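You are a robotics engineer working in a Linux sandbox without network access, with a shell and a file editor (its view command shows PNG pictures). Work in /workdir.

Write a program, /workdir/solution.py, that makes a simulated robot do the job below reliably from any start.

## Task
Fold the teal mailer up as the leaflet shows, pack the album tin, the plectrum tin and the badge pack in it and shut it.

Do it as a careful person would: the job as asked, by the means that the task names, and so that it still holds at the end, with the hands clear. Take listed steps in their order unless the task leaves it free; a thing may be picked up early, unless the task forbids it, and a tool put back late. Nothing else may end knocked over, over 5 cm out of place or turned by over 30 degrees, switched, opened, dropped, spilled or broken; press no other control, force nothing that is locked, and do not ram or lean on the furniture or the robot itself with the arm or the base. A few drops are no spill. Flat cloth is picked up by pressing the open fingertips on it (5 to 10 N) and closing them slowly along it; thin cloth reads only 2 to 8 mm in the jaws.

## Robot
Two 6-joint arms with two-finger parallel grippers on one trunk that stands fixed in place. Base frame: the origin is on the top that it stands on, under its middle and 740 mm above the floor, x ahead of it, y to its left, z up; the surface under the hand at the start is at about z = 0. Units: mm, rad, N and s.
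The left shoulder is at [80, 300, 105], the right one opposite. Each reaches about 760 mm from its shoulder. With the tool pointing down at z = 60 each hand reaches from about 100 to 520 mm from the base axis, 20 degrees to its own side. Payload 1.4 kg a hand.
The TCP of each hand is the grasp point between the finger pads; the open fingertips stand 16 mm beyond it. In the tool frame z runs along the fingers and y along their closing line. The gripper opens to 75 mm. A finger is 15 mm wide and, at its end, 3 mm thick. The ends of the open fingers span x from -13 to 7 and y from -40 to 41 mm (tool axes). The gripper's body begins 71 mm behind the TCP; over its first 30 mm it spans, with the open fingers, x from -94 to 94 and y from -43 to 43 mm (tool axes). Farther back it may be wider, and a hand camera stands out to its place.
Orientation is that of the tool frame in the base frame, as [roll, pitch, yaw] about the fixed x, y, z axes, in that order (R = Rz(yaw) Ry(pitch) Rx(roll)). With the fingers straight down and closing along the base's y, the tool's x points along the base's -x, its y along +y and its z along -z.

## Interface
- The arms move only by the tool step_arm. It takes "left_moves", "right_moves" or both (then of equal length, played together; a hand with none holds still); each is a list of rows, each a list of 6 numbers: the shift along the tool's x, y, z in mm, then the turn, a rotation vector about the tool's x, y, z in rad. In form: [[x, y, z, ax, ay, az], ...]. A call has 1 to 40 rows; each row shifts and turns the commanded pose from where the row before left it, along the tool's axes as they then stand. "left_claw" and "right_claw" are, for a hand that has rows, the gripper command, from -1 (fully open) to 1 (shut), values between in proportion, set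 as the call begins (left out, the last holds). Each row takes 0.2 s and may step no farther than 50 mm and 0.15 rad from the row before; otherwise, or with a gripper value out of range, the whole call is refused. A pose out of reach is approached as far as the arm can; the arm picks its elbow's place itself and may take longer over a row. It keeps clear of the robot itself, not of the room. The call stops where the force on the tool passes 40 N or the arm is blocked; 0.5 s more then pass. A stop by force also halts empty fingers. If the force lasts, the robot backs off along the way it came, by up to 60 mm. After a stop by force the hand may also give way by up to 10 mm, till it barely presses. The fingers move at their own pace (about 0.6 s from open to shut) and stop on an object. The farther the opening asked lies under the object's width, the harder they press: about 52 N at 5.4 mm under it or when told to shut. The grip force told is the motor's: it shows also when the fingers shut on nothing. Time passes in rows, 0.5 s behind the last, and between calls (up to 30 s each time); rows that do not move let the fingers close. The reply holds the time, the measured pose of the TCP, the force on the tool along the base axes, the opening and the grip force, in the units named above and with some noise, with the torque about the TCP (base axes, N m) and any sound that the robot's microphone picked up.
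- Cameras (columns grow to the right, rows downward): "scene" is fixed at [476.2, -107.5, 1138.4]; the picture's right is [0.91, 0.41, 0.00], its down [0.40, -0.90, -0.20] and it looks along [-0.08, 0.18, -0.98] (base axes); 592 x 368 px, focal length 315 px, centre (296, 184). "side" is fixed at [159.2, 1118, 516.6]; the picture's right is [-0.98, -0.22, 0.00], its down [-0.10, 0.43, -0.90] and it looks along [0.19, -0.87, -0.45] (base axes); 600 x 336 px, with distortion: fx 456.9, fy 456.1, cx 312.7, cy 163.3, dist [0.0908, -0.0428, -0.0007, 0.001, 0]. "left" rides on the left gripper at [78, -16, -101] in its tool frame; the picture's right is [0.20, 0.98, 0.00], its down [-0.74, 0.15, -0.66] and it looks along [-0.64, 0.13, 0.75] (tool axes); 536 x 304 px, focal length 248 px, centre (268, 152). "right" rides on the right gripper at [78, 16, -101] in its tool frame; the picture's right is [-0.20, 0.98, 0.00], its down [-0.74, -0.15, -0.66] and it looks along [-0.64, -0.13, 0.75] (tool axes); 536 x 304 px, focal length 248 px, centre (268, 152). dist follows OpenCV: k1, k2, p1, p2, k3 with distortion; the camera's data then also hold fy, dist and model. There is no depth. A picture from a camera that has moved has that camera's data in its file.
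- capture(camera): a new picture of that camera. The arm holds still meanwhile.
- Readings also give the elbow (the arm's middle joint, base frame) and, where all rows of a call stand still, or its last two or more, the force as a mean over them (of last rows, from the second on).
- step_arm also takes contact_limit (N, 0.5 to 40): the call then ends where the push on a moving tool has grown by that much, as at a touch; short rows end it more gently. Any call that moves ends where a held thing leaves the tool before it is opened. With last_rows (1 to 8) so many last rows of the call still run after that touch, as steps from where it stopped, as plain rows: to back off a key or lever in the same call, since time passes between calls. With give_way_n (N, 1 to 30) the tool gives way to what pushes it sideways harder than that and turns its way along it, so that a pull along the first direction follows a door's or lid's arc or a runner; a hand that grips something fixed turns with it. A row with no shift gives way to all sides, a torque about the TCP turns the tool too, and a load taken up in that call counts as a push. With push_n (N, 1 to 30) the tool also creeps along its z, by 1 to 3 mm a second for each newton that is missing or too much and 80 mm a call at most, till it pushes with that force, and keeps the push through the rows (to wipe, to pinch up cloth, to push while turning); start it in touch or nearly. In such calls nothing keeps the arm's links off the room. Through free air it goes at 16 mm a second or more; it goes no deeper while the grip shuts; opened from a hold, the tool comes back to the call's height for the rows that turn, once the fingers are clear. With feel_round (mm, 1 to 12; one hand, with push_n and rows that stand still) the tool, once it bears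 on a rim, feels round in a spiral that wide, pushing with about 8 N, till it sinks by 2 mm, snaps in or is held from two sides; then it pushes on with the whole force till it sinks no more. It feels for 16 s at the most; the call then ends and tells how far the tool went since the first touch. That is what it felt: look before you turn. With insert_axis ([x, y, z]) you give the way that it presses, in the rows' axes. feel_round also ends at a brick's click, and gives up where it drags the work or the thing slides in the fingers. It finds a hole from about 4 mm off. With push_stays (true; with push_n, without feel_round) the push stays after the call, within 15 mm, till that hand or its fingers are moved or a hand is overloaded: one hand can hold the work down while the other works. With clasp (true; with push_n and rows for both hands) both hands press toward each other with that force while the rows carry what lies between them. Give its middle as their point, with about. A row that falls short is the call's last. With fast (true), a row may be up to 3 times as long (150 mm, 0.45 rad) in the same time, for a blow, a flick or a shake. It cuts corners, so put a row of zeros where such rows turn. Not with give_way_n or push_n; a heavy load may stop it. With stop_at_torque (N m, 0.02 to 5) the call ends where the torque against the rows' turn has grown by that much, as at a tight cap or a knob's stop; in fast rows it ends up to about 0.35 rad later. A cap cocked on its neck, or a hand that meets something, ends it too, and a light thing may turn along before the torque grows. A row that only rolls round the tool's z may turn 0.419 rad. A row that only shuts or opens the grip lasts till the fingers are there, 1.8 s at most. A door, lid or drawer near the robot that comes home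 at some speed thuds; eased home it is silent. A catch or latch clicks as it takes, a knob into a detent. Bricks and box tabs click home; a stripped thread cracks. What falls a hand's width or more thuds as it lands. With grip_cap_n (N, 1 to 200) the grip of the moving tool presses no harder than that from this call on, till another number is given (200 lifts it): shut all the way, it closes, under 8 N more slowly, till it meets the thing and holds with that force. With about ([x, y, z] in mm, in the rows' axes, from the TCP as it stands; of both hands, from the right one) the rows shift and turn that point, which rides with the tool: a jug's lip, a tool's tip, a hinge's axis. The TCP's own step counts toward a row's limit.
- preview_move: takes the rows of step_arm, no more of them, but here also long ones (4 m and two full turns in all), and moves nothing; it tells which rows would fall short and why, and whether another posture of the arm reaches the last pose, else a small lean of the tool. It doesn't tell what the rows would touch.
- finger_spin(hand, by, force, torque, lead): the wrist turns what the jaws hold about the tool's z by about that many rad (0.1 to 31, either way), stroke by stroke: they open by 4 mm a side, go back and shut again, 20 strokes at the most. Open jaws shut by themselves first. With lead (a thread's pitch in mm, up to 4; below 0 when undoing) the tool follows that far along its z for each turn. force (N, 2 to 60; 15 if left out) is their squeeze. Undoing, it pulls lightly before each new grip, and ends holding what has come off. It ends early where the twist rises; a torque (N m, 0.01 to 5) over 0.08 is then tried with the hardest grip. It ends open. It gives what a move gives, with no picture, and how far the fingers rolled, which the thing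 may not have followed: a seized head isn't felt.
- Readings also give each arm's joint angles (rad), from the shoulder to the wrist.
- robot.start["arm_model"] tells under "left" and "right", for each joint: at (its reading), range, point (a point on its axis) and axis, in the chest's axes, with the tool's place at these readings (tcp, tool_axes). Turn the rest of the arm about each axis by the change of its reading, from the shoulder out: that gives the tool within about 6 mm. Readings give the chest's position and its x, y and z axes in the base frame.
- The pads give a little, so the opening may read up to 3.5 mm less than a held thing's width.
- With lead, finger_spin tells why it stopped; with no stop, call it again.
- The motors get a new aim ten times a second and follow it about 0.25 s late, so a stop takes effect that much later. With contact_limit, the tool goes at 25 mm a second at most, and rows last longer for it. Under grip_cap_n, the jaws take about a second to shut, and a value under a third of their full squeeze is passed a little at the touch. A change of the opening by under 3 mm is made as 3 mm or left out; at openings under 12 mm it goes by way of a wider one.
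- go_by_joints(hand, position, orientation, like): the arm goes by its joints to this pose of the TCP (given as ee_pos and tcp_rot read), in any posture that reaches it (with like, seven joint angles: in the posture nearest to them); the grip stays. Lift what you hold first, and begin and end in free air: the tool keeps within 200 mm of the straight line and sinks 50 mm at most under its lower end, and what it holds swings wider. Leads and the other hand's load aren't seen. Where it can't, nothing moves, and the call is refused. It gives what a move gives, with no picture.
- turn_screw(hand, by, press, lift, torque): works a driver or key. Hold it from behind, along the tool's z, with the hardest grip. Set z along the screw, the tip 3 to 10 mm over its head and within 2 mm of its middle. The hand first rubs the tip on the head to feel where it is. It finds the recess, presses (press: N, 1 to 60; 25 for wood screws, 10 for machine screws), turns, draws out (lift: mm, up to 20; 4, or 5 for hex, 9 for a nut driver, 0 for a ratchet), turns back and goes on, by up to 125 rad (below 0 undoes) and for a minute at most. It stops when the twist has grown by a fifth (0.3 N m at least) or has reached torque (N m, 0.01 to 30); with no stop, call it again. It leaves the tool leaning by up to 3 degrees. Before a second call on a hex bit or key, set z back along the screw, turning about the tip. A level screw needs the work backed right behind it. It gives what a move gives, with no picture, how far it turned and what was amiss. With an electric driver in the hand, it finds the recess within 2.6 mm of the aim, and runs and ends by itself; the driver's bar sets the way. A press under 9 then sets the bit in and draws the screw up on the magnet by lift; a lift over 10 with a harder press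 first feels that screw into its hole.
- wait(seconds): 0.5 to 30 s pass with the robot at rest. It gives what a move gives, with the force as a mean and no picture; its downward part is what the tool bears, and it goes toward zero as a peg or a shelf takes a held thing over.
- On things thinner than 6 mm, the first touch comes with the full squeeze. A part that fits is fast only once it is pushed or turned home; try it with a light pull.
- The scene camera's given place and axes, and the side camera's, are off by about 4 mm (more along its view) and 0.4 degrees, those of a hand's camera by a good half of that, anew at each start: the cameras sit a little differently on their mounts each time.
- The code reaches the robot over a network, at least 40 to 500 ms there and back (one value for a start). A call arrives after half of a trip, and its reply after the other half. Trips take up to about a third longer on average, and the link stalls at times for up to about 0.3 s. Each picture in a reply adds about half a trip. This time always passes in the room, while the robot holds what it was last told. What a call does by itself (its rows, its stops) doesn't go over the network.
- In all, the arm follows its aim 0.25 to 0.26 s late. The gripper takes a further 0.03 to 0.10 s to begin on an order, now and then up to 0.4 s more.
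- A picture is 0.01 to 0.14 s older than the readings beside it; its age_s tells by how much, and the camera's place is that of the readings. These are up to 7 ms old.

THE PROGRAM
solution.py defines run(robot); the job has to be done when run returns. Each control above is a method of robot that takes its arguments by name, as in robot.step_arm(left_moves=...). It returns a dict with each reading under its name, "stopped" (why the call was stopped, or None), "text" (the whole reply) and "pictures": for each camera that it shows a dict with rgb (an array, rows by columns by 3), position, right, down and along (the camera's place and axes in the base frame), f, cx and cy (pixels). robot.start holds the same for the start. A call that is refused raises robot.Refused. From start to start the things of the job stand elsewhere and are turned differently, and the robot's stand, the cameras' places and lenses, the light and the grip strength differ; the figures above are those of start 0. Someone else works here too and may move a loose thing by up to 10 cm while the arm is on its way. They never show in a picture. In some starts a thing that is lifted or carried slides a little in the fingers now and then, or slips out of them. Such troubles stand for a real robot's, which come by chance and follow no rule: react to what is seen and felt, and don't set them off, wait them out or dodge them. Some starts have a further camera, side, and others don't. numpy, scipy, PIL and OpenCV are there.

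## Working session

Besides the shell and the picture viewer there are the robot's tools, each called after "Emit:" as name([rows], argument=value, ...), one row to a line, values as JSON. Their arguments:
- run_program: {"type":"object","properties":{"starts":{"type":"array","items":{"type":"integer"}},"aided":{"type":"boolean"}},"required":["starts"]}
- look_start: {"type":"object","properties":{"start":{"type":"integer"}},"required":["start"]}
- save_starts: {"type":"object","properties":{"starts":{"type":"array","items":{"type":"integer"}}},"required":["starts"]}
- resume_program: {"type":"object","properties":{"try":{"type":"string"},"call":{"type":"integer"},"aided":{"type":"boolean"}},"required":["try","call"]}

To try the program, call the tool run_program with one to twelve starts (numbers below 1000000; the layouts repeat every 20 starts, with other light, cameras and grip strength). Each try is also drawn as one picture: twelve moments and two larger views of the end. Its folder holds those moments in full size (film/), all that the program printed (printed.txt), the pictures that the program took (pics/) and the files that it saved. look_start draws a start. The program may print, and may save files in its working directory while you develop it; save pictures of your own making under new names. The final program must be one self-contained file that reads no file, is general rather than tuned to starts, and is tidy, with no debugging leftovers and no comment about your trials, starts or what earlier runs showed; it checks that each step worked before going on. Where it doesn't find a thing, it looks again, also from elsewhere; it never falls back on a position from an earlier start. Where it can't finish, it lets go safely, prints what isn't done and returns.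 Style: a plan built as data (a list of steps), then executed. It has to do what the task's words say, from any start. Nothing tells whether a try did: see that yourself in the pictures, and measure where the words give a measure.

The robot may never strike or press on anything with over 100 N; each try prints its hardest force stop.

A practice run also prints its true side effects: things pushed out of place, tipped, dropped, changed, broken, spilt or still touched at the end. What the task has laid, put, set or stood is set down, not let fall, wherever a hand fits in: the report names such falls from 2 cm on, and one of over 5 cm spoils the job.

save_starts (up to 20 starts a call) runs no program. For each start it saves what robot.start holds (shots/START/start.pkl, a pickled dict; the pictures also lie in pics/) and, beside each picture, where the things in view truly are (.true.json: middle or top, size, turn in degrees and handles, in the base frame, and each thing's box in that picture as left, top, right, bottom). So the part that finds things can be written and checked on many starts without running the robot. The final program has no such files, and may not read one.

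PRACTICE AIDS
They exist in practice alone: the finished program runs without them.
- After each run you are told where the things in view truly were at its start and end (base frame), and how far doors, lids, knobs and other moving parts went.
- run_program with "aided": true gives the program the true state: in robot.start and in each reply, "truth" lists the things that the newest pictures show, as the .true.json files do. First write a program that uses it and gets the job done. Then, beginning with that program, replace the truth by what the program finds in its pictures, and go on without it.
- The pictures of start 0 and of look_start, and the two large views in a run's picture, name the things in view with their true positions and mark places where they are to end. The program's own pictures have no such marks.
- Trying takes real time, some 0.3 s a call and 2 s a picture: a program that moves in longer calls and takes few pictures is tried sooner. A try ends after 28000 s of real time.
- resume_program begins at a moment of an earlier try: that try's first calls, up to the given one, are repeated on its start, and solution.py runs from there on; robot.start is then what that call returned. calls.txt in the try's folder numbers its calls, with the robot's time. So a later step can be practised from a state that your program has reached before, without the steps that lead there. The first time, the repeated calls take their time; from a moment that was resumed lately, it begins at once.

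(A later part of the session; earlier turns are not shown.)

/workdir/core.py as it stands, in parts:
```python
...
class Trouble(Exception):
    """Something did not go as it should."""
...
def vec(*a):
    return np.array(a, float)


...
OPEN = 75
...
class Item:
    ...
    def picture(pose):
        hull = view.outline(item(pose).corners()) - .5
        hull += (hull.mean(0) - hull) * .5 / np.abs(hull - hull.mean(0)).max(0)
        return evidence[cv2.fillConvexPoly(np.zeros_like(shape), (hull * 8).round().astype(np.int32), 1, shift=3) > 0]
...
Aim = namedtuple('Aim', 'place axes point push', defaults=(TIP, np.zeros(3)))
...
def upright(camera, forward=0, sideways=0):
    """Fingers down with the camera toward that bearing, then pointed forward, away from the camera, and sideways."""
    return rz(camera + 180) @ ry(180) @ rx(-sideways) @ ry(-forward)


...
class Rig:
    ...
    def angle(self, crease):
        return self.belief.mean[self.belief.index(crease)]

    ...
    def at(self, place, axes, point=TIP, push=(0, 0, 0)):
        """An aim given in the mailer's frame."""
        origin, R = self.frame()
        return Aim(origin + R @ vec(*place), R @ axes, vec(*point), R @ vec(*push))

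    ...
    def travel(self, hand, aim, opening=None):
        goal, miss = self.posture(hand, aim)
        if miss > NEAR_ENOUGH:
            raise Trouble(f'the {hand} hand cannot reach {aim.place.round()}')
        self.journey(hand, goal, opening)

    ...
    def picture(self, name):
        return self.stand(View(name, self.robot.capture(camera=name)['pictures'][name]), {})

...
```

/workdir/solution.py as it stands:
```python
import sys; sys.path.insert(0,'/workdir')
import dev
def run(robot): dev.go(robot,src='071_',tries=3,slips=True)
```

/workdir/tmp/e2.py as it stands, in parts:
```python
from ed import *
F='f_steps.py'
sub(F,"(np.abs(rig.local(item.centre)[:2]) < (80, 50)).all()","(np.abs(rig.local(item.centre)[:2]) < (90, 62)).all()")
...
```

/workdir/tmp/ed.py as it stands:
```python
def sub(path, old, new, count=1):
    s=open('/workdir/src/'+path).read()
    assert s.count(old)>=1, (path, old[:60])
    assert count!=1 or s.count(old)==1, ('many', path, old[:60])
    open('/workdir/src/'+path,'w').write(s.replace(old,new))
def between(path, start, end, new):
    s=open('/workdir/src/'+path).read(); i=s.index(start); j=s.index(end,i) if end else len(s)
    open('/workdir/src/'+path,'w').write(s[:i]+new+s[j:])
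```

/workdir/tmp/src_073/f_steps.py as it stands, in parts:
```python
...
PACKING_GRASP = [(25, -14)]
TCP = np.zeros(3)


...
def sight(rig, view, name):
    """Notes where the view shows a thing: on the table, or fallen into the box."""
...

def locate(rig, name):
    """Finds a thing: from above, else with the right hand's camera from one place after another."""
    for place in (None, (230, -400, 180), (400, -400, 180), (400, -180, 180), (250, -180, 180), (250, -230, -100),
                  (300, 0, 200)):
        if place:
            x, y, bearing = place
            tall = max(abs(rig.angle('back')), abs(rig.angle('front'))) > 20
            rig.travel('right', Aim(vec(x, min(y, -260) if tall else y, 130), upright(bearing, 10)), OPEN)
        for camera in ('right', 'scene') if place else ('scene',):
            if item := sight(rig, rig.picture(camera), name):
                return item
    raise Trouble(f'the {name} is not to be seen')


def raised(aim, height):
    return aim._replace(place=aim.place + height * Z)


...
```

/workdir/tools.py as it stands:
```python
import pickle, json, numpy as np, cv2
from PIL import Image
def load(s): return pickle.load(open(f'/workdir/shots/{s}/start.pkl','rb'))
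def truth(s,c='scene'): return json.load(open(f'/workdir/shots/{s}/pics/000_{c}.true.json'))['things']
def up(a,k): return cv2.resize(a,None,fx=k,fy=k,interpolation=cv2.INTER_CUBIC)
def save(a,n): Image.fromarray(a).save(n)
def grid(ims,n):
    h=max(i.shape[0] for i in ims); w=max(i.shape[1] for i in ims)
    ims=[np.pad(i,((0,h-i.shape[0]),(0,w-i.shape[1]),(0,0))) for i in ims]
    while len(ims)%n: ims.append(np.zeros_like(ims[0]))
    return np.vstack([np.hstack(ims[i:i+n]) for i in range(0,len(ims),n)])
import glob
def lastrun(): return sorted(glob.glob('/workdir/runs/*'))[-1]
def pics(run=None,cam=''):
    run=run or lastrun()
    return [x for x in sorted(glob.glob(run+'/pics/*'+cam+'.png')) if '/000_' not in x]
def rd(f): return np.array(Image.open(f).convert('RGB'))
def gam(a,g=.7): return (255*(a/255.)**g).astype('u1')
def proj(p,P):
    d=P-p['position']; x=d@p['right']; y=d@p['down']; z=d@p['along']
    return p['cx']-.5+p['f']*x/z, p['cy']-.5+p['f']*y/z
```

```bash
cd /workdir/tmp && python - <<'EOF'
from ed import *
between('../src/f_steps.py' if False else 'f_steps.py','def locate(rig, name):','def raised(aim, height):','''def locate(rig, name):
    """Finds a thing: from above, else with the right hand's camera from one place after another, last in the box."""
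    tall = max(abs(rig.angle('back')), abs(rig.angle('front'))) > 20
    lookouts = [Aim(vec(x, min(y, -260) if tall else y, 130), upright(bearing, 10)) for x, y, bearing in LOOKOUTS]
    if rig.angle('front') > 60:
        lookouts.append(rig.at((0, -30, 120), upright(-90, 25)))
    for lookout in (None, *lookouts):
        if lookout:
            rig.travel('right', lookout, OPEN)
        for camera in ('right', 'scene') if lookout else ('scene',):
            if item := sight(rig, rig.picture(camera), name):
                return item
    raise Trouble(f'the {name} is not to be seen')


''')
sub('f_steps.py','''TCP = np.zeros(3)
''','''# Places over the table from which to look for a thing, as (x, y, bearing of the camera).
LOOKOUTS = (230, -400, 180), (400, -400, 180), (400, -180, 180), (250, -180, 180), (250, -230, -100), (300, 0, 200)
TCP = np.zeros(3)
''')
EOF
cat ed.py; cd ..; python build.py; diff tmp/core_073.py core.py; awk 'length>120' core.py | wc -l
```

```text
def sub(path, old, new, count=1):
    s=open('/workdir/src/'+path).read()
    assert s.count(old)>=1, (path, old[:60])
    assert count!=1 or s.count(old)==1, ('many', path, old[:60])
    open('/workdir/src/'+path,'w').write(s.replace(old,new))
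def between(path, start, end, new):
    s=open('/workdir/src/'+path).read(); i=s.index(start); j=s.index(end,i) if end else len(s)
    open('/workdir/src/'+path,'w').write(s[:i]+new+s[j:])
1155a1156,1157
> # Places over the table from which to look for a thing, as (x, y, bearing of the camera).
> LOOKOUTS = (230, -400, 180), (400, -400, 180), (400, -180, 180), (250, -180, 180), (250, -230, -100), (300, 0, 200)
1221,1228c1223,1231
<     """Finds a thing: from above, else with the right hand's camera from one place after another."""
<     for place in (None, (230, -400, 180), (400, -400, 180), (400, -180, 180), (250, -180, 180), (250, -230, -100),
<                   (300, 0, 200)):
<         if place:
<             x, y, bearing = place
<             tall = max(abs(rig.angle('back')), abs(rig.angle('front'))) > 20
<             rig.travel('right', Aim(vec(x, min(y, -260) if tall else y, 130), upright(bearing, 10)), OPEN)
<         for camera in ('right', 'scene') if place else ('scene',):
---
>     """Finds a thing: from above, else with the right hand's camera from one place after another, last in the box."""
>     tall = max(abs(rig.angle('back')), abs(rig.angle('front'))) > 20
>     lookouts = [Aim(vec(x, min(y, -260) if tall else y, 130), upright(bearing, 10)) for x, y, bearing in LOOKOUTS]
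>     if rig.angle('front') > 60:
>         lookouts.append(rig.at((0, -30, 120), upright(-90, 25)))
>     for lookout in (None, *lookouts):
>         if lookout:
>             rig.travel('right', lookout, OPEN)
>         for camera in ('right', 'scene') if lookout else ('scene',):
0
```

```bash
cd /workdir && timeout 300 python tmp/fake.py "" 14 2>&1 | tail -5; tail -3 /tmp/dry/log.txt; cp core.py tmp/core_074.py; rm -rf tmp/src_074; cp -r src tmp/src_074; cp core.py solution.py; python -m pyflakes solution.py 2>/dev/null | head; head -30 solution.py
```

```text
418 
417 go_home>travel  l[-463,-55,150] e[0,0,0] F[1,0,1] w75.0/0 
418 go_home>travel  r[423,-55,150] e[0,0,-0] F[0,-1,-1] w75.0/0 
418 ## END t=611 cpu=35 
"""Folds the teal mailer up as its leaflet shows, packs the three things in it and shuts it.

The cameras fit a model of the mailer, a tree of stiff panels, to the edges that they see; the same
fit finds out by how much the arms' readings are off. All handling is laid out in the mailer's own
frame. PLAN, at the end, lists the steps. Each step looks at what it did and is tried again if need be.
Lengths are in mm, forces in N and angles in degrees, but those of joints in rad.
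"""
import contextlib
import copy
import itertools
import re
from collections import namedtuple

import cv2
import numpy as np
from scipy.linalg import block_diag
from scipy.spatial.distance import cdist
from scipy.spatial.transform import Rotation

X, Y, Z = np.eye(3)
HANDS = ('left', 'right')
SIDE = {'left': -1, 'right': 1}
OTHER = {'left': 'right', 'right': 'left'}


class Trouble(Exception):
    """Something did not go as it should."""


class Slip(Trouble):
```

Emit:
run_program(starts=[92,93,94,95,96,97,98,99,100,101,102,103])

```text
start 92: the program ran to its end; ended at 777 s after 430 calls; force stops 0; side effects: none; picture: runs/074_start92/film.png
truly, at the start (base frame, mm): teal mailer middle [218.0, 58.0, 2.0], turned -3.0 degrees; album tin middle [245.0, -298.0, 8.0], turned -18.0 degrees; teal mailer inside top [218.0, 62.0, 3.0], turned -3.0 degrees; plectrum tin middle [413.0, -234.0, 8.0], turned 92.0 degrees; badge pack middle [429.0, -117.0, 8.0], turned 34.0 degrees; teal mailer right lid wing middle [342.0, 240.0, 2.0], turned to 0.0 degrees (shut 90.0, open 0.0); teal mailer right back ear middle [344.0, 145.0, 2.0], turned to 0.0 degrees (shut 90.0, open 0.0); teal mailer tuck flap middle [233.0, 337.0, 2.0], turned to -0.0 degrees (shut 90.0, open 0.0); teal mailer lid middle [228.0, 247.0, 2.0], turned to -0.0 degrees (shut 90.0, open 0.0); mailer leaflet middle [629.0, 405.0, 133.0], turned -90.0 degrees; teal mailer back wall middle [223.0, 153.0, 2.0], turned to -0.0 degrees (shut 90.0, open 0.0); teal mailer right wall top middle [392.0, 48.0, 2.0], turned to 0.0 degrees (shut 90.0, open 0.0); teal mailer right outer wall middle [352.0, 50.0, 2.0], turned to -0.0 degrees (shut 90.0, open 0.0); teal mailer right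 inner wall middle [431.0, 46.0, 2.0], turned to 0.0 degrees (shut 90.0, open 0.0); teal mailer right front ear middle [334.0, -43.0, 2.0], turned to -0.0 degrees (shut 90.0, open 0.0); teal mailer left lid wing middle [114.0, 253.0, 2.0], turned to 0.0 degrees (shut 90.0, open 0.0)
truly, at the end (base frame, mm): teal mailer middle [336.0, -20.0, 2.0], turned -90.0 degrees; album tin middle [342.0, -19.0, 11.0], turned 0.0 degrees; plectrum tin middle [346.0, -17.0, 27.0], turned 1.0 degrees; bench video light middle [296.0, 710.0, 257.0], turned 54.0 degrees; teal mailer right wall top middle [336.0, -115.0, 75.0], turned to 80.2 degrees (shut 90.0, open 0.0); teal mailer right outer wall middle [336.0, -119.0, 38.0], turned to 89.7 degrees (shut 90.0, open 0.0); mailer leaflet middle [629.0, 405.0, 133.0], turned -90.0 degrees; teal mailer right inner wall middle [336.0, -112.0, 40.0], turned to 99.2 degrees (shut 90.0, open 0.0); teal mailer right lid wing middle [338.0, -108.0, 45.0], turned to 89.2 degrees (shut 90.0, open 0.0); teal mailer right back ear middle [368.0, -115.0, 36.0], turned to 89.5 degrees (shut 90.0, open 0.0); teal mailer left wall top middle [335.0, 75.0, 75.0], turned to 80.8 degrees (shut 90.0, open 0.0); teal mailer left outer wall middle [335.0, 78.0, 38.0], turned to 89.7 degrees (shut 90.0, open 0.0); teal mailer left front ear middle [302.0, 75.0, 37.0], turned to 89.5 degrees (shut 90.0, open 0.0); teal mailer left inner wall middle [335.0, 71.0, 40.0], turned to 98.6 degrees (shut 90.0, open 0.0); teal mailer left back ear middle [367.0, 75.0, 36.0], turned to 89.5 degrees (shut 90.0, open 0.0); teal mailer left lid wing middle [337.0, 61.0, 46.0], turned to 103.2 degrees (shut 90.0, open 0.0)
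truly, parts that move: teal mailer right lid wing turns from 90 (shut) to 0 (open) degrees: 0 at the start, 0 to 107.6 on the way, 89.2 at the end; teal mailer right back ear turns from 90 (shut) to 0 (open) degrees: 0 at the start, -34.2 to 171.8 on the way, 89.5 at the end; teal mailer tuck flap turns from 90 (shut) to 0 (open) degrees: -0 at the start, -0 to 130.2 on the way, 88.4 at the end; teal mailer lid turns from 90 (shut) to 0 (open) degrees: -0 at the start, -1.5 to 91.3 on the way, 91.3 at the end; teal mailer back wall turns from 90 (shut) to 0 (open) degrees: -0 at the start, -0 to 150.5 on the way, 91 at the end; teal mailer right wall top turns from 90 (shut) to 0 (open) degrees: 0 at the start, 0 to 97.5 on the way, 80.2 at the end; teal mailer right outer wall turns from 90 (shut) to 0 (open) degrees: -0 at the start, -0 to 90.3 on the way, 89.7 at the end; teal mailer right inner wall turns from 90 (shut) to 0 (open) degrees: 0 at the start, -0.1 to 109.1 on the way, 99.2 at the end
The mailer is folded, packed and shut.

start 93: the program ran to its end; ended at 933 s after 528 calls; force stops 1, the hardest at 40 N; side effects: none; picture: runs/074_start93/film.png
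truly, at the start (base frame, mm): teal mailer middle [221.0, 106.0, 2.0], turned -137.0 degrees; album tin middle [172.0, -215.0, 8.0], turned 159.0 degrees; teal mailer inside top [224.0, 103.0, 3.0], turned -137.0 degrees; plectrum tin middle [321.0, -294.0, 8.0], turned -130.0 degrees; badge pack middle [573.0, -65.0, 8.0], turned 34.0 degrees; teal mailer left inner wall middle [378.0, 251.0, 2.0], turned to 0.0 degrees (shut 90.0, open 0.0); teal mailer left wall top middle [350.0, 225.0, 2.0], turned to 0.0 degrees (shut 90.0, open 0.0); teal mailer left outer wall middle [320.0, 198.0, 2.0], turned to -0.0 degrees (shut 90.0, open 0.0); teal mailer left front ear middle [246.0, 258.0, 2.0], turned to -0.0 degrees (shut 90.0, open 0.0); teal mailer left back ear middle [374.0, 119.0, 2.0], turned to 0.0 degrees (shut 90.0, open 0.0); teal mailer tuck flap middle [411.0, -99.0, 2.0], turned to -0.0 degrees (shut 90.0, open 0.0); teal mailer right lid wing middle [266.0, -110.0, 2.0], turned to 0.0 degrees (shut 90.0, open 0.0); teal mailer left lid wing middle [434.0, 45.0, 2.0], turned to 0.0 degrees (shut 90.0, open 0.0); teal mailer lid middle [350.0, -33.0, 2.0], turned to -0.0 degrees (shut 90.0, open 0.0); teal mailer front wall middle [157.0, 176.0, 2.0], turned to 0.0 degrees (shut 90.0, open 0.0); teal mailer back wall middle [286.0, 36.0, 2.0], turned to -0.0 degrees (shut 90.0, open 0.0)
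truly, at the end (base frame, mm): teal mailer middle [325.0, -30.0, 2.0], turned -89.0 degrees; album tin middle [333.0, -30.0, 11.0], turned -179.0 degrees; teal mailer inside top [329.0, -30.0, 3.0], turned -89.0 degrees; badge pack middle [337.0, -31.0, 43.0], turned 1.0 degrees; teal mailer right wall top middle [327.0, -125.0, 75.0], turned to 80.6 degrees (shut 90.0, open 0.0); teal mailer right front ear middle [294.0, -125.0, 37.0], turned to 89.5 degrees (shut 90.0, open 0.0); teal mailer right outer wall middle [327.0, -128.0, 38.0], turned to 89.7 degrees (shut 90.0, open 0.0); teal mailer right inner wall middle [327.0, -121.0, 40.0], turned to 98.8 degrees (shut 90.0, open 0.0); teal mailer right lid wing middle [328.0, -117.0, 45.0], turned to 89.2 degrees (shut 90.0, open 0.0); mailer leaflet middle [629.0, 505.0, 133.0], turned -90.0 degrees; teal mailer left wall top middle [324.0, 66.0, 75.0], turned to 82.0 degrees (shut 90.0, open 0.0); teal mailer left outer wall middle [324.0, 69.0, 38.0], turned to 89.7 degrees (shut 90.0, open 0.0); teal mailer left front ear middle [291.0, 65.0, 37.0], turned to 89.5 degrees (shut 90.0, open 0.0); teal mailer left inner wall middle [324.0, 62.0, 40.0], turned to 97.4 degrees (shut 90.0, open 0.0); teal mailer left back ear middle [356.0, 66.0, 36.0], turned to 89.5 degrees (shut 90.0, open 0.0); teal mailer left lid wing middle [326.0, 51.0, 46.0], turned to 103.2 degrees (shut 90.0, open 0.0)
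truly, parts that move: teal mailer left inner wall turns from 90 (shut) to 0 (open) degrees: 0 at the start, 0 to 109.2 on the way, 97.4 at the end; teal mailer left wall top turns from 90 (shut) to 0 (open) degrees: 0 at the start, 0 to 98.2 on the way, 82 at the end; teal mailer left outer wall turns from 90 (shut) to 0 (open) degrees: -0 at the start, -0.1 to 90.3 on the way, 89.7 at the end; teal mailer left front ear turns from 90 (shut) to 0 (open) degrees: -0 at the start, -46.1 to 167.4 on the way, 89.5 at the end; teal mailer left back ear turns from 90 (shut) to 0 (open) degrees: 0 at the start, -67.8 to 172 on the way, 89.5 at the end; teal mailer tuck flap turns from 90 (shut) to 0 (open) degrees: -0 at the start, -0 to 128.8 on the way, 88.4 at the end; teal mailer right lid wing turns from 90 (shut) to 0 (open) degrees: 0 at the start, 0 to 103.4 on the way, 89.2 at the end; teal mailer left lid wing turns from 90 (shut) to 0 (open) degrees: 0 at the start, -1.9 to 172 on the way, 103.2 at the end
Trying to pack the album tin: the album tin does not get down into the box.
The mailer is folded, packed and shut.

start 94: the program ran to its end; ended at 969 s after 502 calls; force stops 0; side effects: none; picture: runs/074_start94/film.png
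truly, at the start (base frame, mm): teal mailer middle [185.0, 136.0, 2.0], turned 175.0 degrees; album tin middle [243.0, -288.0, 8.0], turned -178.0 degrees; teal mailer inside top [185.0, 132.0, 3.0], turned 175.0 degrees; plectrum tin middle [354.0, -378.0, 8.0], turned 104.0 degrees; badge pack middle [346.0, -175.0, 8.0], turned -4.0 degrees; teal mailer left front ear middle [314.0, 220.0, 2.0], turned to -0.0 degrees (shut 90.0, open 0.0); teal mailer left inner wall middle [399.0, 119.0, 2.0], turned to 0.0 degrees (shut 90.0, open 0.0); teal mailer left wall top middle [360.0, 122.0, 2.0], turned to 0.0 degrees (shut 90.0, open 0.0); teal mailer left outer wall middle [320.0, 125.0, 2.0], turned to -0.0 degrees (shut 90.0, open 0.0); mailer leaflet middle [579.0, 455.0, 133.0], turned -90.0 degrees; teal mailer front wall middle [193.0, 231.0, 2.0], turned to 0.0 degrees (shut 90.0, open 0.0); teal mailer left lid wing middle [284.0, -62.0, 2.0], turned to 0.0 degrees (shut 90.0, open 0.0); teal mailer left back ear middle [299.0, 32.0, 2.0], turned to 0.0 degrees (shut 90.0, open 0.0); teal mailer tuck flap middle [163.0, -143.0, 2.0], turned to -0.0 degrees (shut 90.0, open 0.0); teal mailer right front ear middle [72.0, 240.0, 2.0], turned to -0.0 degrees (shut 90.0, open 0.0); teal mailer lid middle [170.0, -53.0, 2.0], turned to -0.0 degrees (shut 90.0, open 0.0)
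truly, at the end (base frame, mm): teal mailer middle [318.0, -23.0, 2.0], turned -87.0 degrees; album tin middle [325.0, -24.0, 11.0], turned -177.0 degrees; plectrum tin middle [326.0, -23.0, 27.0], turned -177.0 degrees; badge pack middle [326.0, -24.0, 43.0], turned 4.0 degrees; mailer leaflet middle [579.0, 455.0, 133.0], turned -90.0 degrees; teal mailer right wall top middle [323.0, -118.0, 75.0], turned to 80.2 degrees (shut 90.0, open 0.0); teal mailer right front ear middle [290.0, -120.0, 37.0], turned to 89.5 degrees (shut 90.0, open 0.0); teal mailer right outer wall middle [324.0, -121.0, 38.0], turned to 89.7 degrees (shut 90.0, open 0.0); teal mailer right inner wall middle [323.0, -114.0, 40.0], turned to 99.2 degrees (shut 90.0, open 0.0); teal mailer right lid wing middle [324.0, -110.0, 45.0], turned to 89.2 degrees (shut 90.0, open 0.0); teal mailer right back ear middle [355.0, -116.0, 36.0], turned to 89.5 degrees (shut 90.0, open 0.0); bench video light middle [246.0, 760.0, 257.0], turned 54.0 degrees; teal mailer left wall top middle [313.0, 72.0, 75.0], turned to 80.7 degrees (shut 90.0, open 0.0); teal mailer left outer wall middle [313.0, 75.0, 38.0], turned to 89.7 degrees (shut 90.0, open 0.0); teal mailer left front ear middle [280.0, 70.0, 37.0], turned to 89.5 degrees (shut 90.0, open 0.0); teal mailer left inner wall middle [313.0, 68.0, 40.0], turned to 98.7 degrees (shut 90.0, open 0.0)
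truly, parts that move: teal mailer left front ear turns from 90 (shut) to 0 (open) degrees: -0 at the start, -33.3 to 171.9 on the way, 89.5 at the end; teal mailer left inner wall turns from 90 (shut) to 0 (open) degrees: 0 at the start, -0.1 to 106.4 on the way, 98.7 at the end; teal mailer left wall top turns from 90 (shut) to 0 (open) degrees: 0 at the start, 0 to 98.2 on the way, 80.7 at the end; teal mailer left outer wall turns from 90 (shut) to 0 (open) degrees: -0 at the start, -0.1 to 90.3 on the way, 89.7 at the end; teal mailer front wall turns from 90 (shut) to 0 (open) degrees: 0 at the start, 0 to 149.1 on the way, 89.3 at the end; teal mailer left lid wing turns from 90 (shut) to 0 (open) degrees: 0 at the start, -0.9 to 172 on the way, 103.2 at the end; teal mailer left back ear turns from 90 (shut) to 0 (open) degrees: 0 at the start, -35 to 171.8 on the way, 89.5 at the end; teal mailer tuck flap turns from 90 (shut) to 0 (open) degrees: -0 at the start, -0 to 126.8 on the way, 88.4 at the end
The mailer is folded, packed and shut.

start 95: the program ran to its end; ended at 847 s after 468 calls; force stops 0; side effects: none; picture: runs/074_start95/film.png
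truly, at the start (base frame, mm): teal mailer middle [346.0, 16.0, 2.0], turned 37.0 degrees; album tin middle [278.0, -255.0, 8.0], turned -164.0 degrees; teal mailer inside top [343.0, 20.0, 3.0], turned 37.0 degrees; plectrum tin middle [376.0, -351.0, 8.0], turned 163.0 degrees; badge pack middle [472.0, -194.0, 8.0], turned -41.0 degrees; teal mailer right lid wing middle [322.0, 236.0, 2.0], turned to 0.0 degrees (shut 90.0, open 0.0); teal mailer right back ear middle [385.0, 165.0, 2.0], turned to 0.0 degrees (shut 90.0, open 0.0); teal mailer left front ear middle [306.0, -132.0, 2.0], turned to -0.0 degrees (shut 90.0, open 0.0); teal mailer right inner wall middle [516.0, 146.0, 2.0], turned to 0.0 degrees (shut 90.0, open 0.0); teal mailer right wall top middle [485.0, 122.0, 2.0], turned to 0.0 degrees (shut 90.0, open 0.0); teal mailer right outer wall middle [453.0, 98.0, 2.0], turned to -0.0 degrees (shut 90.0, open 0.0); teal mailer lid middle [231.0, 167.0, 2.0], turned to -0.0 degrees (shut 90.0, open 0.0); teal mailer tuck flap middle [176.0, 239.0, 2.0], turned to -0.0 degrees (shut 90.0, open 0.0); teal mailer back wall middle [288.0, 93.0, 2.0], turned to -0.0 degrees (shut 90.0, open 0.0); teal mailer front wall middle [403.0, -59.0, 2.0], turned to 0.0 degrees (shut 90.0, open 0.0); teal mailer left outer wall middle [238.0, -65.0, 2.0], turned to -0.0 degrees (shut 90.0, open 0.0)
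truly, at the end (base frame, mm): teal mailer middle [313.0, -22.0, 2.0], turned -89.0 degrees; album tin middle [322.0, -26.0, 11.0], turned -179.0 degrees; teal mailer inside top [317.0, -22.0, 3.0], turned -89.0 degrees; plectrum tin middle [323.0, -25.0, 27.0], turned -178.0 degrees; badge pack middle [325.0, -25.0, 43.0], turned 2.0 degrees; teal mailer right wall top middle [315.0, -117.0, 75.0], turned to 80.3 degrees (shut 90.0, open 0.0); teal mailer right outer wall middle [315.0, -121.0, 38.0], turned to 89.7 degrees (shut 90.0, open 0.0); teal mailer right inner wall middle [315.0, -114.0, 40.0], turned to 99.1 degrees (shut 90.0, open 0.0); teal mailer right lid wing middle [317.0, -109.0, 45.0], turned to 89.2 degrees (shut 90.0, open 0.0); teal mailer right back ear middle [347.0, -117.0, 36.0], turned to 89.5 degrees (shut 90.0, open 0.0); mailer leaflet middle [629.0, 505.0, 133.0], turned -90.0 degrees; teal mailer left wall top middle [311.0, 73.0, 75.0], turned to 80.7 degrees (shut 90.0, open 0.0); teal mailer left outer wall middle [311.0, 76.0, 38.0], turned to 89.7 degrees (shut 90.0, open 0.0); teal mailer left front ear middle [278.0, 72.0, 37.0], turned to 89.5 degrees (shut 90.0, open 0.0); teal mailer left inner wall middle [311.0, 69.0, 40.0], turned to 98.6 degrees (shut 90.0, open 0.0); teal mailer left back ear middle [343.0, 74.0, 36.0], turned to 89.5 degrees (shut 90.0, open 0.0)
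truly, parts that move: teal mailer right lid wing turns from 90 (shut) to 0 (open) degrees: 0 at the start, 0 to 105.7 on the way, 89.2 at the end; teal mailer right back ear turns from 90 (shut) to 0 (open) degrees: 0 at the start, -36.7 to 171.9 on the way, 89.5 at the end; teal mailer left front ear turns from 90 (shut) to 0 (open) degrees: -0 at the start, -39.4 to 169.4 on the way, 89.5 at the end; teal mailer right inner wall turns from 90 (shut) to 0 (open) degrees: 0 at the start, 0 to 107.5 on the way, 99.1 at the end; teal mailer right wall top turns from 90 (shut) to 0 (open) degrees: 0 at the start, 0 to 96.9 on the way, 80.3 at the end; teal mailer right outer wall turns from 90 (shut) to 0 (open) degrees: -0 at the start, -0 to 90.1 on the way, 89.7 at the end; teal mailer lid turns from 90 (shut) to 0 (open) degrees: -0 at the start, -1.6 to 91.3 on the way, 91.3 at the end; teal mailer tuck flap turns from 90 (shut) to 0 (open) degrees: -0 at the start, -0 to 126.5 on the way, 88.4 at the end
The mailer is folded, packed and shut.

start 96: the program ran to its end; ended at 795 s after 446 calls; force stops 0; side effects: none; picture: runs/074_start96/film.png
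truly, at the start (base frame, mm): teal mailer middle [371.0, 120.0, 2.0], turned 13.0 degrees; album tin middle [261.0, -226.0, 8.0], turned 121.0 degrees; teal mailer inside top [370.0, 124.0, 3.0], turned 13.0 degrees; plectrum tin middle [377.0, -272.0, 8.0], turned 107.0 degrees; badge pack middle [506.0, -113.0, 8.0], turned 86.0 degrees; teal mailer right lid wing middle [440.0, 330.0, 2.0], turned to 0.0 degrees (shut 90.0, open 0.0); teal mailer lid middle [328.0, 305.0, 2.0], turned to -0.0 degrees (shut 90.0, open 0.0); teal mailer back wall middle [349.0, 213.0, 2.0], turned to -0.0 degrees (shut 90.0, open 0.0); teal mailer right back ear middle [468.0, 239.0, 2.0], turned to 0.0 degrees (shut 90.0, open 0.0); teal mailer tuck flap middle [308.0, 393.0, 2.0], turned to -0.0 degrees (shut 90.0, open 0.0); teal mailer left lid wing middle [217.0, 279.0, 2.0], turned to 0.0 degrees (shut 90.0, open 0.0); teal mailer right outer wall middle [502.0, 150.0, 2.0], turned to -0.0 degrees (shut 90.0, open 0.0); teal mailer left back ear middle [231.0, 184.0, 2.0], turned to 0.0 degrees (shut 90.0, open 0.0); teal mailer right wall top middle [541.0, 159.0, 2.0], turned to 0.0 degrees (shut 90.0, open 0.0); teal mailer right inner wall middle [579.0, 168.0, 2.0], turned to 0.0 degrees (shut 90.0, open 0.0); teal mailer left outer wall middle [239.0, 90.0, 2.0], turned to -0.0 degrees (shut 90.0, open 0.0)
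truly, at the end (base frame, mm): teal mailer middle [324.0, -15.0, 2.0], turned -88.0 degrees; album tin middle [333.0, -14.0, 11.0], turned -178.0 degrees; teal mailer inside top [328.0, -14.0, 3.0], turned -88.0 degrees; plectrum tin middle [335.0, -16.0, 27.0], turned -178.0 degrees; badge pack middle [332.0, -16.0, 43.0], turned 1.0 degrees; teal mailer right wall top middle [328.0, -110.0, 75.0], turned to 80.2 degrees (shut 90.0, open 0.0); teal mailer right front ear middle [295.0, -111.0, 37.0], turned to 89.5 degrees (shut 90.0, open 0.0); teal mailer right outer wall middle [328.0, -113.0, 38.0], turned to 89.7 degrees (shut 90.0, open 0.0); teal mailer right inner wall middle [328.0, -106.0, 40.0], turned to 99.2 degrees (shut 90.0, open 0.0); teal mailer right lid wing middle [329.0, -102.0, 45.0], turned to 89.2 degrees (shut 90.0, open 0.0); teal mailer right back ear middle [360.0, -108.0, 36.0], turned to 89.5 degrees (shut 90.0, open 0.0); mailer leaflet middle [629.0, 505.0, 133.0], turned -90.0 degrees; teal mailer left wall top middle [321.0, 81.0, 75.0], turned to 80.1 degrees (shut 90.0, open 0.0); teal mailer left outer wall middle [321.0, 84.0, 38.0], turned to 89.7 degrees (shut 90.0, open 0.0); teal mailer left front ear middle [288.0, 79.0, 37.0], turned to 89.5 degrees (shut 90.0, open 0.0); teal mailer left inner wall middle [321.0, 77.0, 40.0], turned to 99.3 degrees (shut 90.0, open 0.0)
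truly, parts that move: teal mailer right lid wing turns from 90 (shut) to 0 (open) degrees: 0 at the start, 0 to 107.2 on the way, 89.2 at the end; teal mailer lid turns from 90 (shut) to 0 (open) degrees: -0 at the start, -6.6 to 91.3 on the way, 91.3 at the end; teal mailer back wall turns from 90 (shut) to 0 (open) degrees: -0 at the start, -0.1 to 155.7 on the way, 91 at the end; teal mailer right back ear turns from 90 (shut) to 0 (open) degrees: 0 at the start, -52.7 to 171.7 on the way, 89.5 at the end; teal mailer tuck flap turns from 90 (shut) to 0 (open) degrees: -0 at the start, -0 to 120.9 on the way, 88.4 at the end; teal mailer left lid wing turns from 90 (shut) to 0 (open) degrees: 0 at the start, -2.1 to 172 on the way, 103.2 at the end; teal mailer right outer wall turns from 90 (shut) to 0 (open) degrees: -0 at the start, -0.1 to 90.3 on the way, 89.7 at the end; teal mailer left back ear turns from 90 (shut) to 0 (open) degrees: 0 at the start, -52.7 to 172 on the way, 89.5 at the end
The mailer is folded, packed and shut.

start 97: the program ran to its end; ended at 952 s after 491 calls; force stops 1, the hardest at 40 N; side effects: none; picture: runs/074_start97/film.png
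truly, at the start (base frame, mm): teal mailer middle [310.0, 102.0, 2.0], turned -95.0 degrees; album tin middle [199.0, -232.0, 8.0], turned -86.0 degrees; teal mailer inside top [314.0, 102.0, 3.0], turned -95.0 degrees; plectrum tin middle [345.0, -228.0, 8.0], turned -33.0 degrees; badge pack middle [492.0, -181.0, 8.0], turned -99.0 degrees; teal mailer left inner wall middle [330.0, 315.0, 2.0], turned to 0.0 degrees (shut 90.0, open 0.0); teal mailer left wall top middle [327.0, 276.0, 2.0], turned to 0.0 degrees (shut 90.0, open 0.0); teal mailer left back ear middle [415.0, 214.0, 2.0], turned to 0.0 degrees (shut 90.0, open 0.0); teal mailer left outer wall middle [323.0, 237.0, 2.0], turned to -0.0 degrees (shut 90.0, open 0.0); teal mailer left lid wing middle [509.0, 198.0, 2.0], turned to 0.0 degrees (shut 90.0, open 0.0); teal mailer left front ear middle [228.0, 232.0, 2.0], turned to -0.0 degrees (shut 90.0, open 0.0); teal mailer back wall middle [405.0, 93.0, 2.0], turned to -0.0 degrees (shut 90.0, open 0.0); teal mailer right inner wall middle [290.0, -111.0, 2.0], turned to 0.0 degrees (shut 90.0, open 0.0); teal mailer lid middle [499.0, 85.0, 2.0], turned to -0.0 degrees (shut 90.0, open 0.0); teal mailer right wall top middle [294.0, -72.0, 2.0], turned to 0.0 degrees (shut 90.0, open 0.0); teal mailer front wall middle [215.0, 111.0, 2.0], turned to -0.0 degrees (shut 90.0, open 0.0)
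truly, at the end (base frame, mm): teal mailer middle [326.0, -31.0, 2.0], turned -86.0 degrees; album tin middle [334.0, -31.0, 11.0], turned -176.0 degrees; plectrum tin middle [337.0, -30.0, 27.0], turned 4.0 degrees; badge pack middle [337.0, -30.0, 43.0], turned -177.0 degrees; teal mailer right wall top middle [332.0, -126.0, 75.0], turned to 80.4 degrees (shut 90.0, open 0.0); teal mailer right front ear middle [299.0, -128.0, 37.0], turned to 89.5 degrees (shut 90.0, open 0.0); teal mailer right inner wall middle [332.0, -122.0, 40.0], turned to 99.0 degrees (shut 90.0, open 0.0); teal mailer right lid wing middle [333.0, -118.0, 45.0], turned to 89.2 degrees (shut 90.0, open 0.0); teal mailer right back ear middle [364.0, -124.0, 36.0], turned to 89.5 degrees (shut 90.0, open 0.0); mailer leaflet middle [629.0, 505.0, 133.0], turned -90.0 degrees; teal mailer left wall top middle [320.0, 64.0, 75.0], turned to 80.7 degrees (shut 90.0, open 0.0); teal mailer left outer wall middle [320.0, 67.0, 38.0], turned to 89.7 degrees (shut 90.0, open 0.0); teal mailer left front ear middle [287.0, 62.0, 37.0], turned to 89.5 degrees (shut 90.0, open 0.0); teal mailer left inner wall middle [320.0, 60.0, 40.0], turned to 98.7 degrees (shut 90.0, open 0.0); teal mailer left back ear middle [352.0, 66.0, 36.0], turned to 89.5 degrees (shut 90.0, open 0.0); teal mailer left lid wing middle [322.0, 50.0, 46.0], turned to 103.2 degrees (shut 90.0, open 0.0)
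truly, parts that move: teal mailer left inner wall turns from 90 (shut) to 0 (open) degrees: 0 at the start, -0.1 to 106.9 on the way, 98.7 at the end; teal mailer left wall top turns from 90 (shut) to 0 (open) degrees: 0 at the start, 0 to 98.2 on the way, 80.7 at the end; teal mailer left back ear turns from 90 (shut) to 0 (open) degrees: 0 at the start, -32.1 to 168.9 on the way, 89.5 at the end; teal mailer left outer wall turns from 90 (shut) to 0 (open) degrees: -0 at the start, -0.1 to 90.2 on the way, 89.7 at the end; teal mailer left lid wing turns from 90 (shut) to 0 (open) degrees: 0 at the start, -0.5 to 172 on the way, 103.2 at the end; teal mailer left front ear turns from 90 (shut) to 0 (open) degrees: -0 at the start, -34 to 167 on the way, 89.5 at the end; teal mailer back wall turns from 90 (shut) to 0 (open) degrees: -0 at the start, -0 to 149.9 on the way, 91 at the end; teal mailer right inner wall turns from 90 (shut) to 0 (open) degrees: 0 at the start, 0 to 110.5 on the way, 99 at the end
Trying to lay the things aside: stopped in row 5 (right hand): the held thing left the tool; the commanded pose is now the measured one.
The mailer is folded, packed and shut.

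start 98: the program ran to its end; ended at 917 s after 534 calls; force stops 0; side effects: none; picture: runs/074_start98/film.png
truly, at the start (base frame, mm): teal mailer middle [296.0, 179.0, 2.0], turned 179.0 degrees; album tin middle [244.0, -201.0, 8.0], turned -85.0 degrees; teal mailer inside top [296.0, 175.0, 3.0], turned 179.0 degrees; plectrum tin middle [445.0, -129.0, 8.0], turned -108.0 degrees; badge pack middle [585.0, -63.0, 8.0], turned 80.0 degrees; teal mailer left front ear middle [419.0, 271.0, 2.0], turned to -0.0 degrees (shut 90.0, open 0.0); teal mailer front wall middle [298.0, 274.0, 2.0], turned to 0.0 degrees (shut 90.0, open 0.0); teal mailer left outer wall middle [431.0, 176.0, 2.0], turned to -0.0 degrees (shut 90.0, open 0.0); teal mailer left wall top middle [471.0, 175.0, 2.0], turned to 0.0 degrees (shut 90.0, open 0.0); teal mailer left inner wall middle [510.0, 174.0, 2.0], turned to 0.0 degrees (shut 90.0, open 0.0); teal mailer left back ear middle [415.0, 82.0, 2.0], turned to 0.0 degrees (shut 90.0, open 0.0); teal mailer right front ear middle [177.0, 276.0, 2.0], turned to -0.0 degrees (shut 90.0, open 0.0); teal mailer tuck flap middle [290.0, -101.0, 2.0], turned to -0.0 degrees (shut 90.0, open 0.0); teal mailer back wall middle [294.0, 83.0, 2.0], turned to -0.0 degrees (shut 90.0, open 0.0); teal mailer right outer wall middle [161.0, 182.0, 2.0], turned to -0.0 degrees (shut 90.0, open 0.0); teal mailer left lid wing middle [406.0, -13.0, 2.0], turned to 0.0 degrees (shut 90.0, open 0.0)
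truly, at the end (base frame, mm): teal mailer middle [323.0, -30.0, 2.0], turned -88.0 degrees; album tin middle [331.0, -32.0, 11.0], turned -178.0 degrees; teal mailer inside top [327.0, -30.0, 3.0], turned -88.0 degrees; plectrum tin middle [333.0, -30.0, 27.0], turned -178.0 degrees; badge pack middle [336.0, -30.0, 43.0], turned 2.0 degrees; teal mailer right wall top middle [326.0, -125.0, 75.0], turned to 80.2 degrees (shut 90.0, open 0.0); teal mailer right front ear middle [293.0, -127.0, 37.0], turned to 89.5 degrees (shut 90.0, open 0.0); teal mailer right outer wall middle [326.0, -129.0, 38.0], turned to 89.7 degrees (shut 90.0, open 0.0); teal mailer right inner wall middle [326.0, -122.0, 40.0], turned to 99.1 degrees (shut 90.0, open 0.0); mailer leaflet middle [629.0, 505.0, 133.0], turned -90.0 degrees; teal mailer left wall top middle [319.0, 65.0, 75.0], turned to 80.5 degrees (shut 90.0, open 0.0); teal mailer left outer wall middle [319.0, 68.0, 38.0], turned to 89.7 degrees (shut 90.0, open 0.0); teal mailer left front ear middle [286.0, 63.0, 37.0], turned to 89.5 degrees (shut 90.0, open 0.0); teal mailer left inner wall middle [319.0, 61.0, 40.0], turned to 98.9 degrees (shut 90.0, open 0.0); teal mailer left back ear middle [351.0, 66.0, 36.0], turned to 89.5 degrees (shut 90.0, open 0.0); teal mailer left lid wing middle [321.0, 50.0, 46.0], turned to 103.2 degrees (shut 90.0, open 0.0)
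truly, parts that move: teal mailer left front ear turns from 90 (shut) to 0 (open) degrees: -0 at the start, -42 to 168.8 on the way, 89.5 at the end; teal mailer front wall turns from 90 (shut) to 0 (open) degrees: 0 at the start, 0 to 151.6 on the way, 89.3 at the end; teal mailer left outer wall turns from 90 (shut) to 0 (open) degrees: -0 at the start, -0.1 to 90.3 on the way, 89.7 at the end; teal mailer left wall top turns from 90 (shut) to 0 (open) degrees: 0 at the start, 0 to 98.3 on the way, 80.5 at the end; teal mailer left inner wall turns from 90 (shut) to 0 (open) degrees: 0 at the start, 0 to 108.1 on the way, 98.9 at the end; teal mailer left back ear turns from 90 (shut) to 0 (open) degrees: 0 at the start, -67.6 to 172 on the way, 89.5 at the end; teal mailer right front ear turns from 90 (shut) to 0 (open) degrees: -0 at the start, -42 to 171 on the way, 89.5 at the end; teal mailer tuck flap turns from 90 (shut) to 0 (open) degrees: -0 at the start, -0 to 123.8 on the way, 88.4 at the end
The mailer is folded, packed and shut.

start 99: the program ran to its end; ended at 919 s after 502 calls; force stops 0; side effects: none; picture: runs/074_start99/film.png
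truly, at the start (base frame, mm): teal mailer middle [268.0, 130.0, 2.0], turned -114.0 degrees; album tin middle [531.0, -295.0, 8.0], turned -3.0 degrees; teal mailer inside top [271.0, 128.0, 3.0], turned -114.0 degrees; plectrum tin middle [295.0, -163.0, 8.0], turned -131.0 degrees; badge pack middle [494.0, -134.0, 8.0], turned -35.0 degrees; teal mailer left inner wall middle [355.0, 325.0, 2.0], turned to 0.0 degrees (shut 90.0, open 0.0); teal mailer left wall top middle [339.0, 290.0, 2.0], turned to 0.0 degrees (shut 90.0, open 0.0); teal mailer left outer wall middle [323.0, 253.0, 2.0], turned to -0.0 degrees (shut 90.0, open 0.0); teal mailer left back ear middle [403.0, 202.0, 2.0], turned to 0.0 degrees (shut 90.0, open 0.0); teal mailer left lid wing middle [487.0, 157.0, 2.0], turned to 0.0 degrees (shut 90.0, open 0.0); teal mailer left front ear middle [232.0, 279.0, 2.0], turned to -0.0 degrees (shut 90.0, open 0.0); teal mailer back wall middle [355.0, 91.0, 2.0], turned to -0.0 degrees (shut 90.0, open 0.0); teal mailer lid middle [441.0, 53.0, 2.0], turned to -0.0 degrees (shut 90.0, open 0.0); teal mailer front wall middle [181.0, 169.0, 2.0], turned to -0.0 degrees (shut 90.0, open 0.0); teal mailer right lid wing middle [394.0, -52.0, 2.0], turned to 0.0 degrees (shut 90.0, open 0.0); mailer leaflet middle [629.0, 505.0, 133.0], turned -90.0 degrees
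truly, at the end (base frame, mm): teal mailer middle [336.0, -24.0, 2.0], turned -87.0 degrees; album tin middle [342.0, -24.0, 11.0], turned 3.0 degrees; teal mailer inside top [340.0, -24.0, 3.0], turned -87.0 degrees; badge pack middle [340.0, -23.0, 43.0], turned 5.0 degrees; teal mailer right wall top middle [342.0, -119.0, 75.0], turned to 81.0 degrees (shut 90.0, open 0.0); teal mailer right front ear middle [309.0, -121.0, 37.0], turned to 89.5 degrees (shut 90.0, open 0.0); teal mailer right inner wall middle [341.0, -115.0, 40.0], turned to 98.4 degrees (shut 90.0, open 0.0); teal mailer right lid wing middle [343.0, -111.0, 45.0], turned to 89.2 degrees (shut 90.0, open 0.0); teal mailer right back ear middle [373.0, -117.0, 36.0], turned to 89.5 degrees (shut 90.0, open 0.0); mailer leaflet middle [629.0, 505.0, 133.0], turned -90.0 degrees; teal mailer left wall top middle [331.0, 71.0, 75.0], turned to 80.7 degrees (shut 90.0, open 0.0); teal mailer left outer wall middle [330.0, 74.0, 38.0], turned to 89.7 degrees (shut 90.0, open 0.0); teal mailer left front ear middle [298.0, 69.0, 37.0], turned to 89.5 degrees (shut 90.0, open 0.0); teal mailer left inner wall middle [331.0, 67.0, 40.0], turned to 98.7 degrees (shut 90.0, open 0.0); teal mailer left back ear middle [362.0, 73.0, 36.0], turned to 89.5 degrees (shut 90.0, open 0.0); teal mailer left lid wing middle [333.0, 57.0, 46.0], turned to 103.1 degrees (shut 90.0, open 0.0)
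truly, parts that move: teal mailer left inner wall turns from 90 (shut) to 0 (open) degrees: 0 at the start, -0.1 to 104.4 on the way, 98.7 at the end; teal mailer left wall top turns from 90 (shut) to 0 (open) degrees: 0 at the start, 0 to 98.2 on the way, 80.7 at the end; teal mailer left outer wall turns from 90 (shut) to 0 (open) degrees: -0 at the start, -0.1 to 90.2 on the way, 89.7 at the end; teal mailer left back ear turns from 90 (shut) to 0 (open) degrees: 0 at the start, -70.2 to 172 on the way, 89.5 at the end; teal mailer left lid wing turns from 90 (shut) to 0 (open) degrees: 0 at the start, -2.4 to 172 on the way, 103.1 at the end; teal mailer left front ear turns from 90 (shut) to 0 (open) degrees: -0 at the start, -35.9 to 167.7 on the way, 89.5 at the end; teal mailer back wall turns from 90 (shut) to 0 (open) degrees: -0 at the start, -0 to 160.6 on the way, 91 at the end; teal mailer lid turns from 90 (shut) to 0 (open) degrees: -0 at the start, -16 to 91.3 on the way, 91.3 at the end
The mailer is folded, packed and shut.

start 100: the program ran to its end; ended at 879 s after 513 calls; force stops 0; side effects: none; picture: runs/074_start100/film.png
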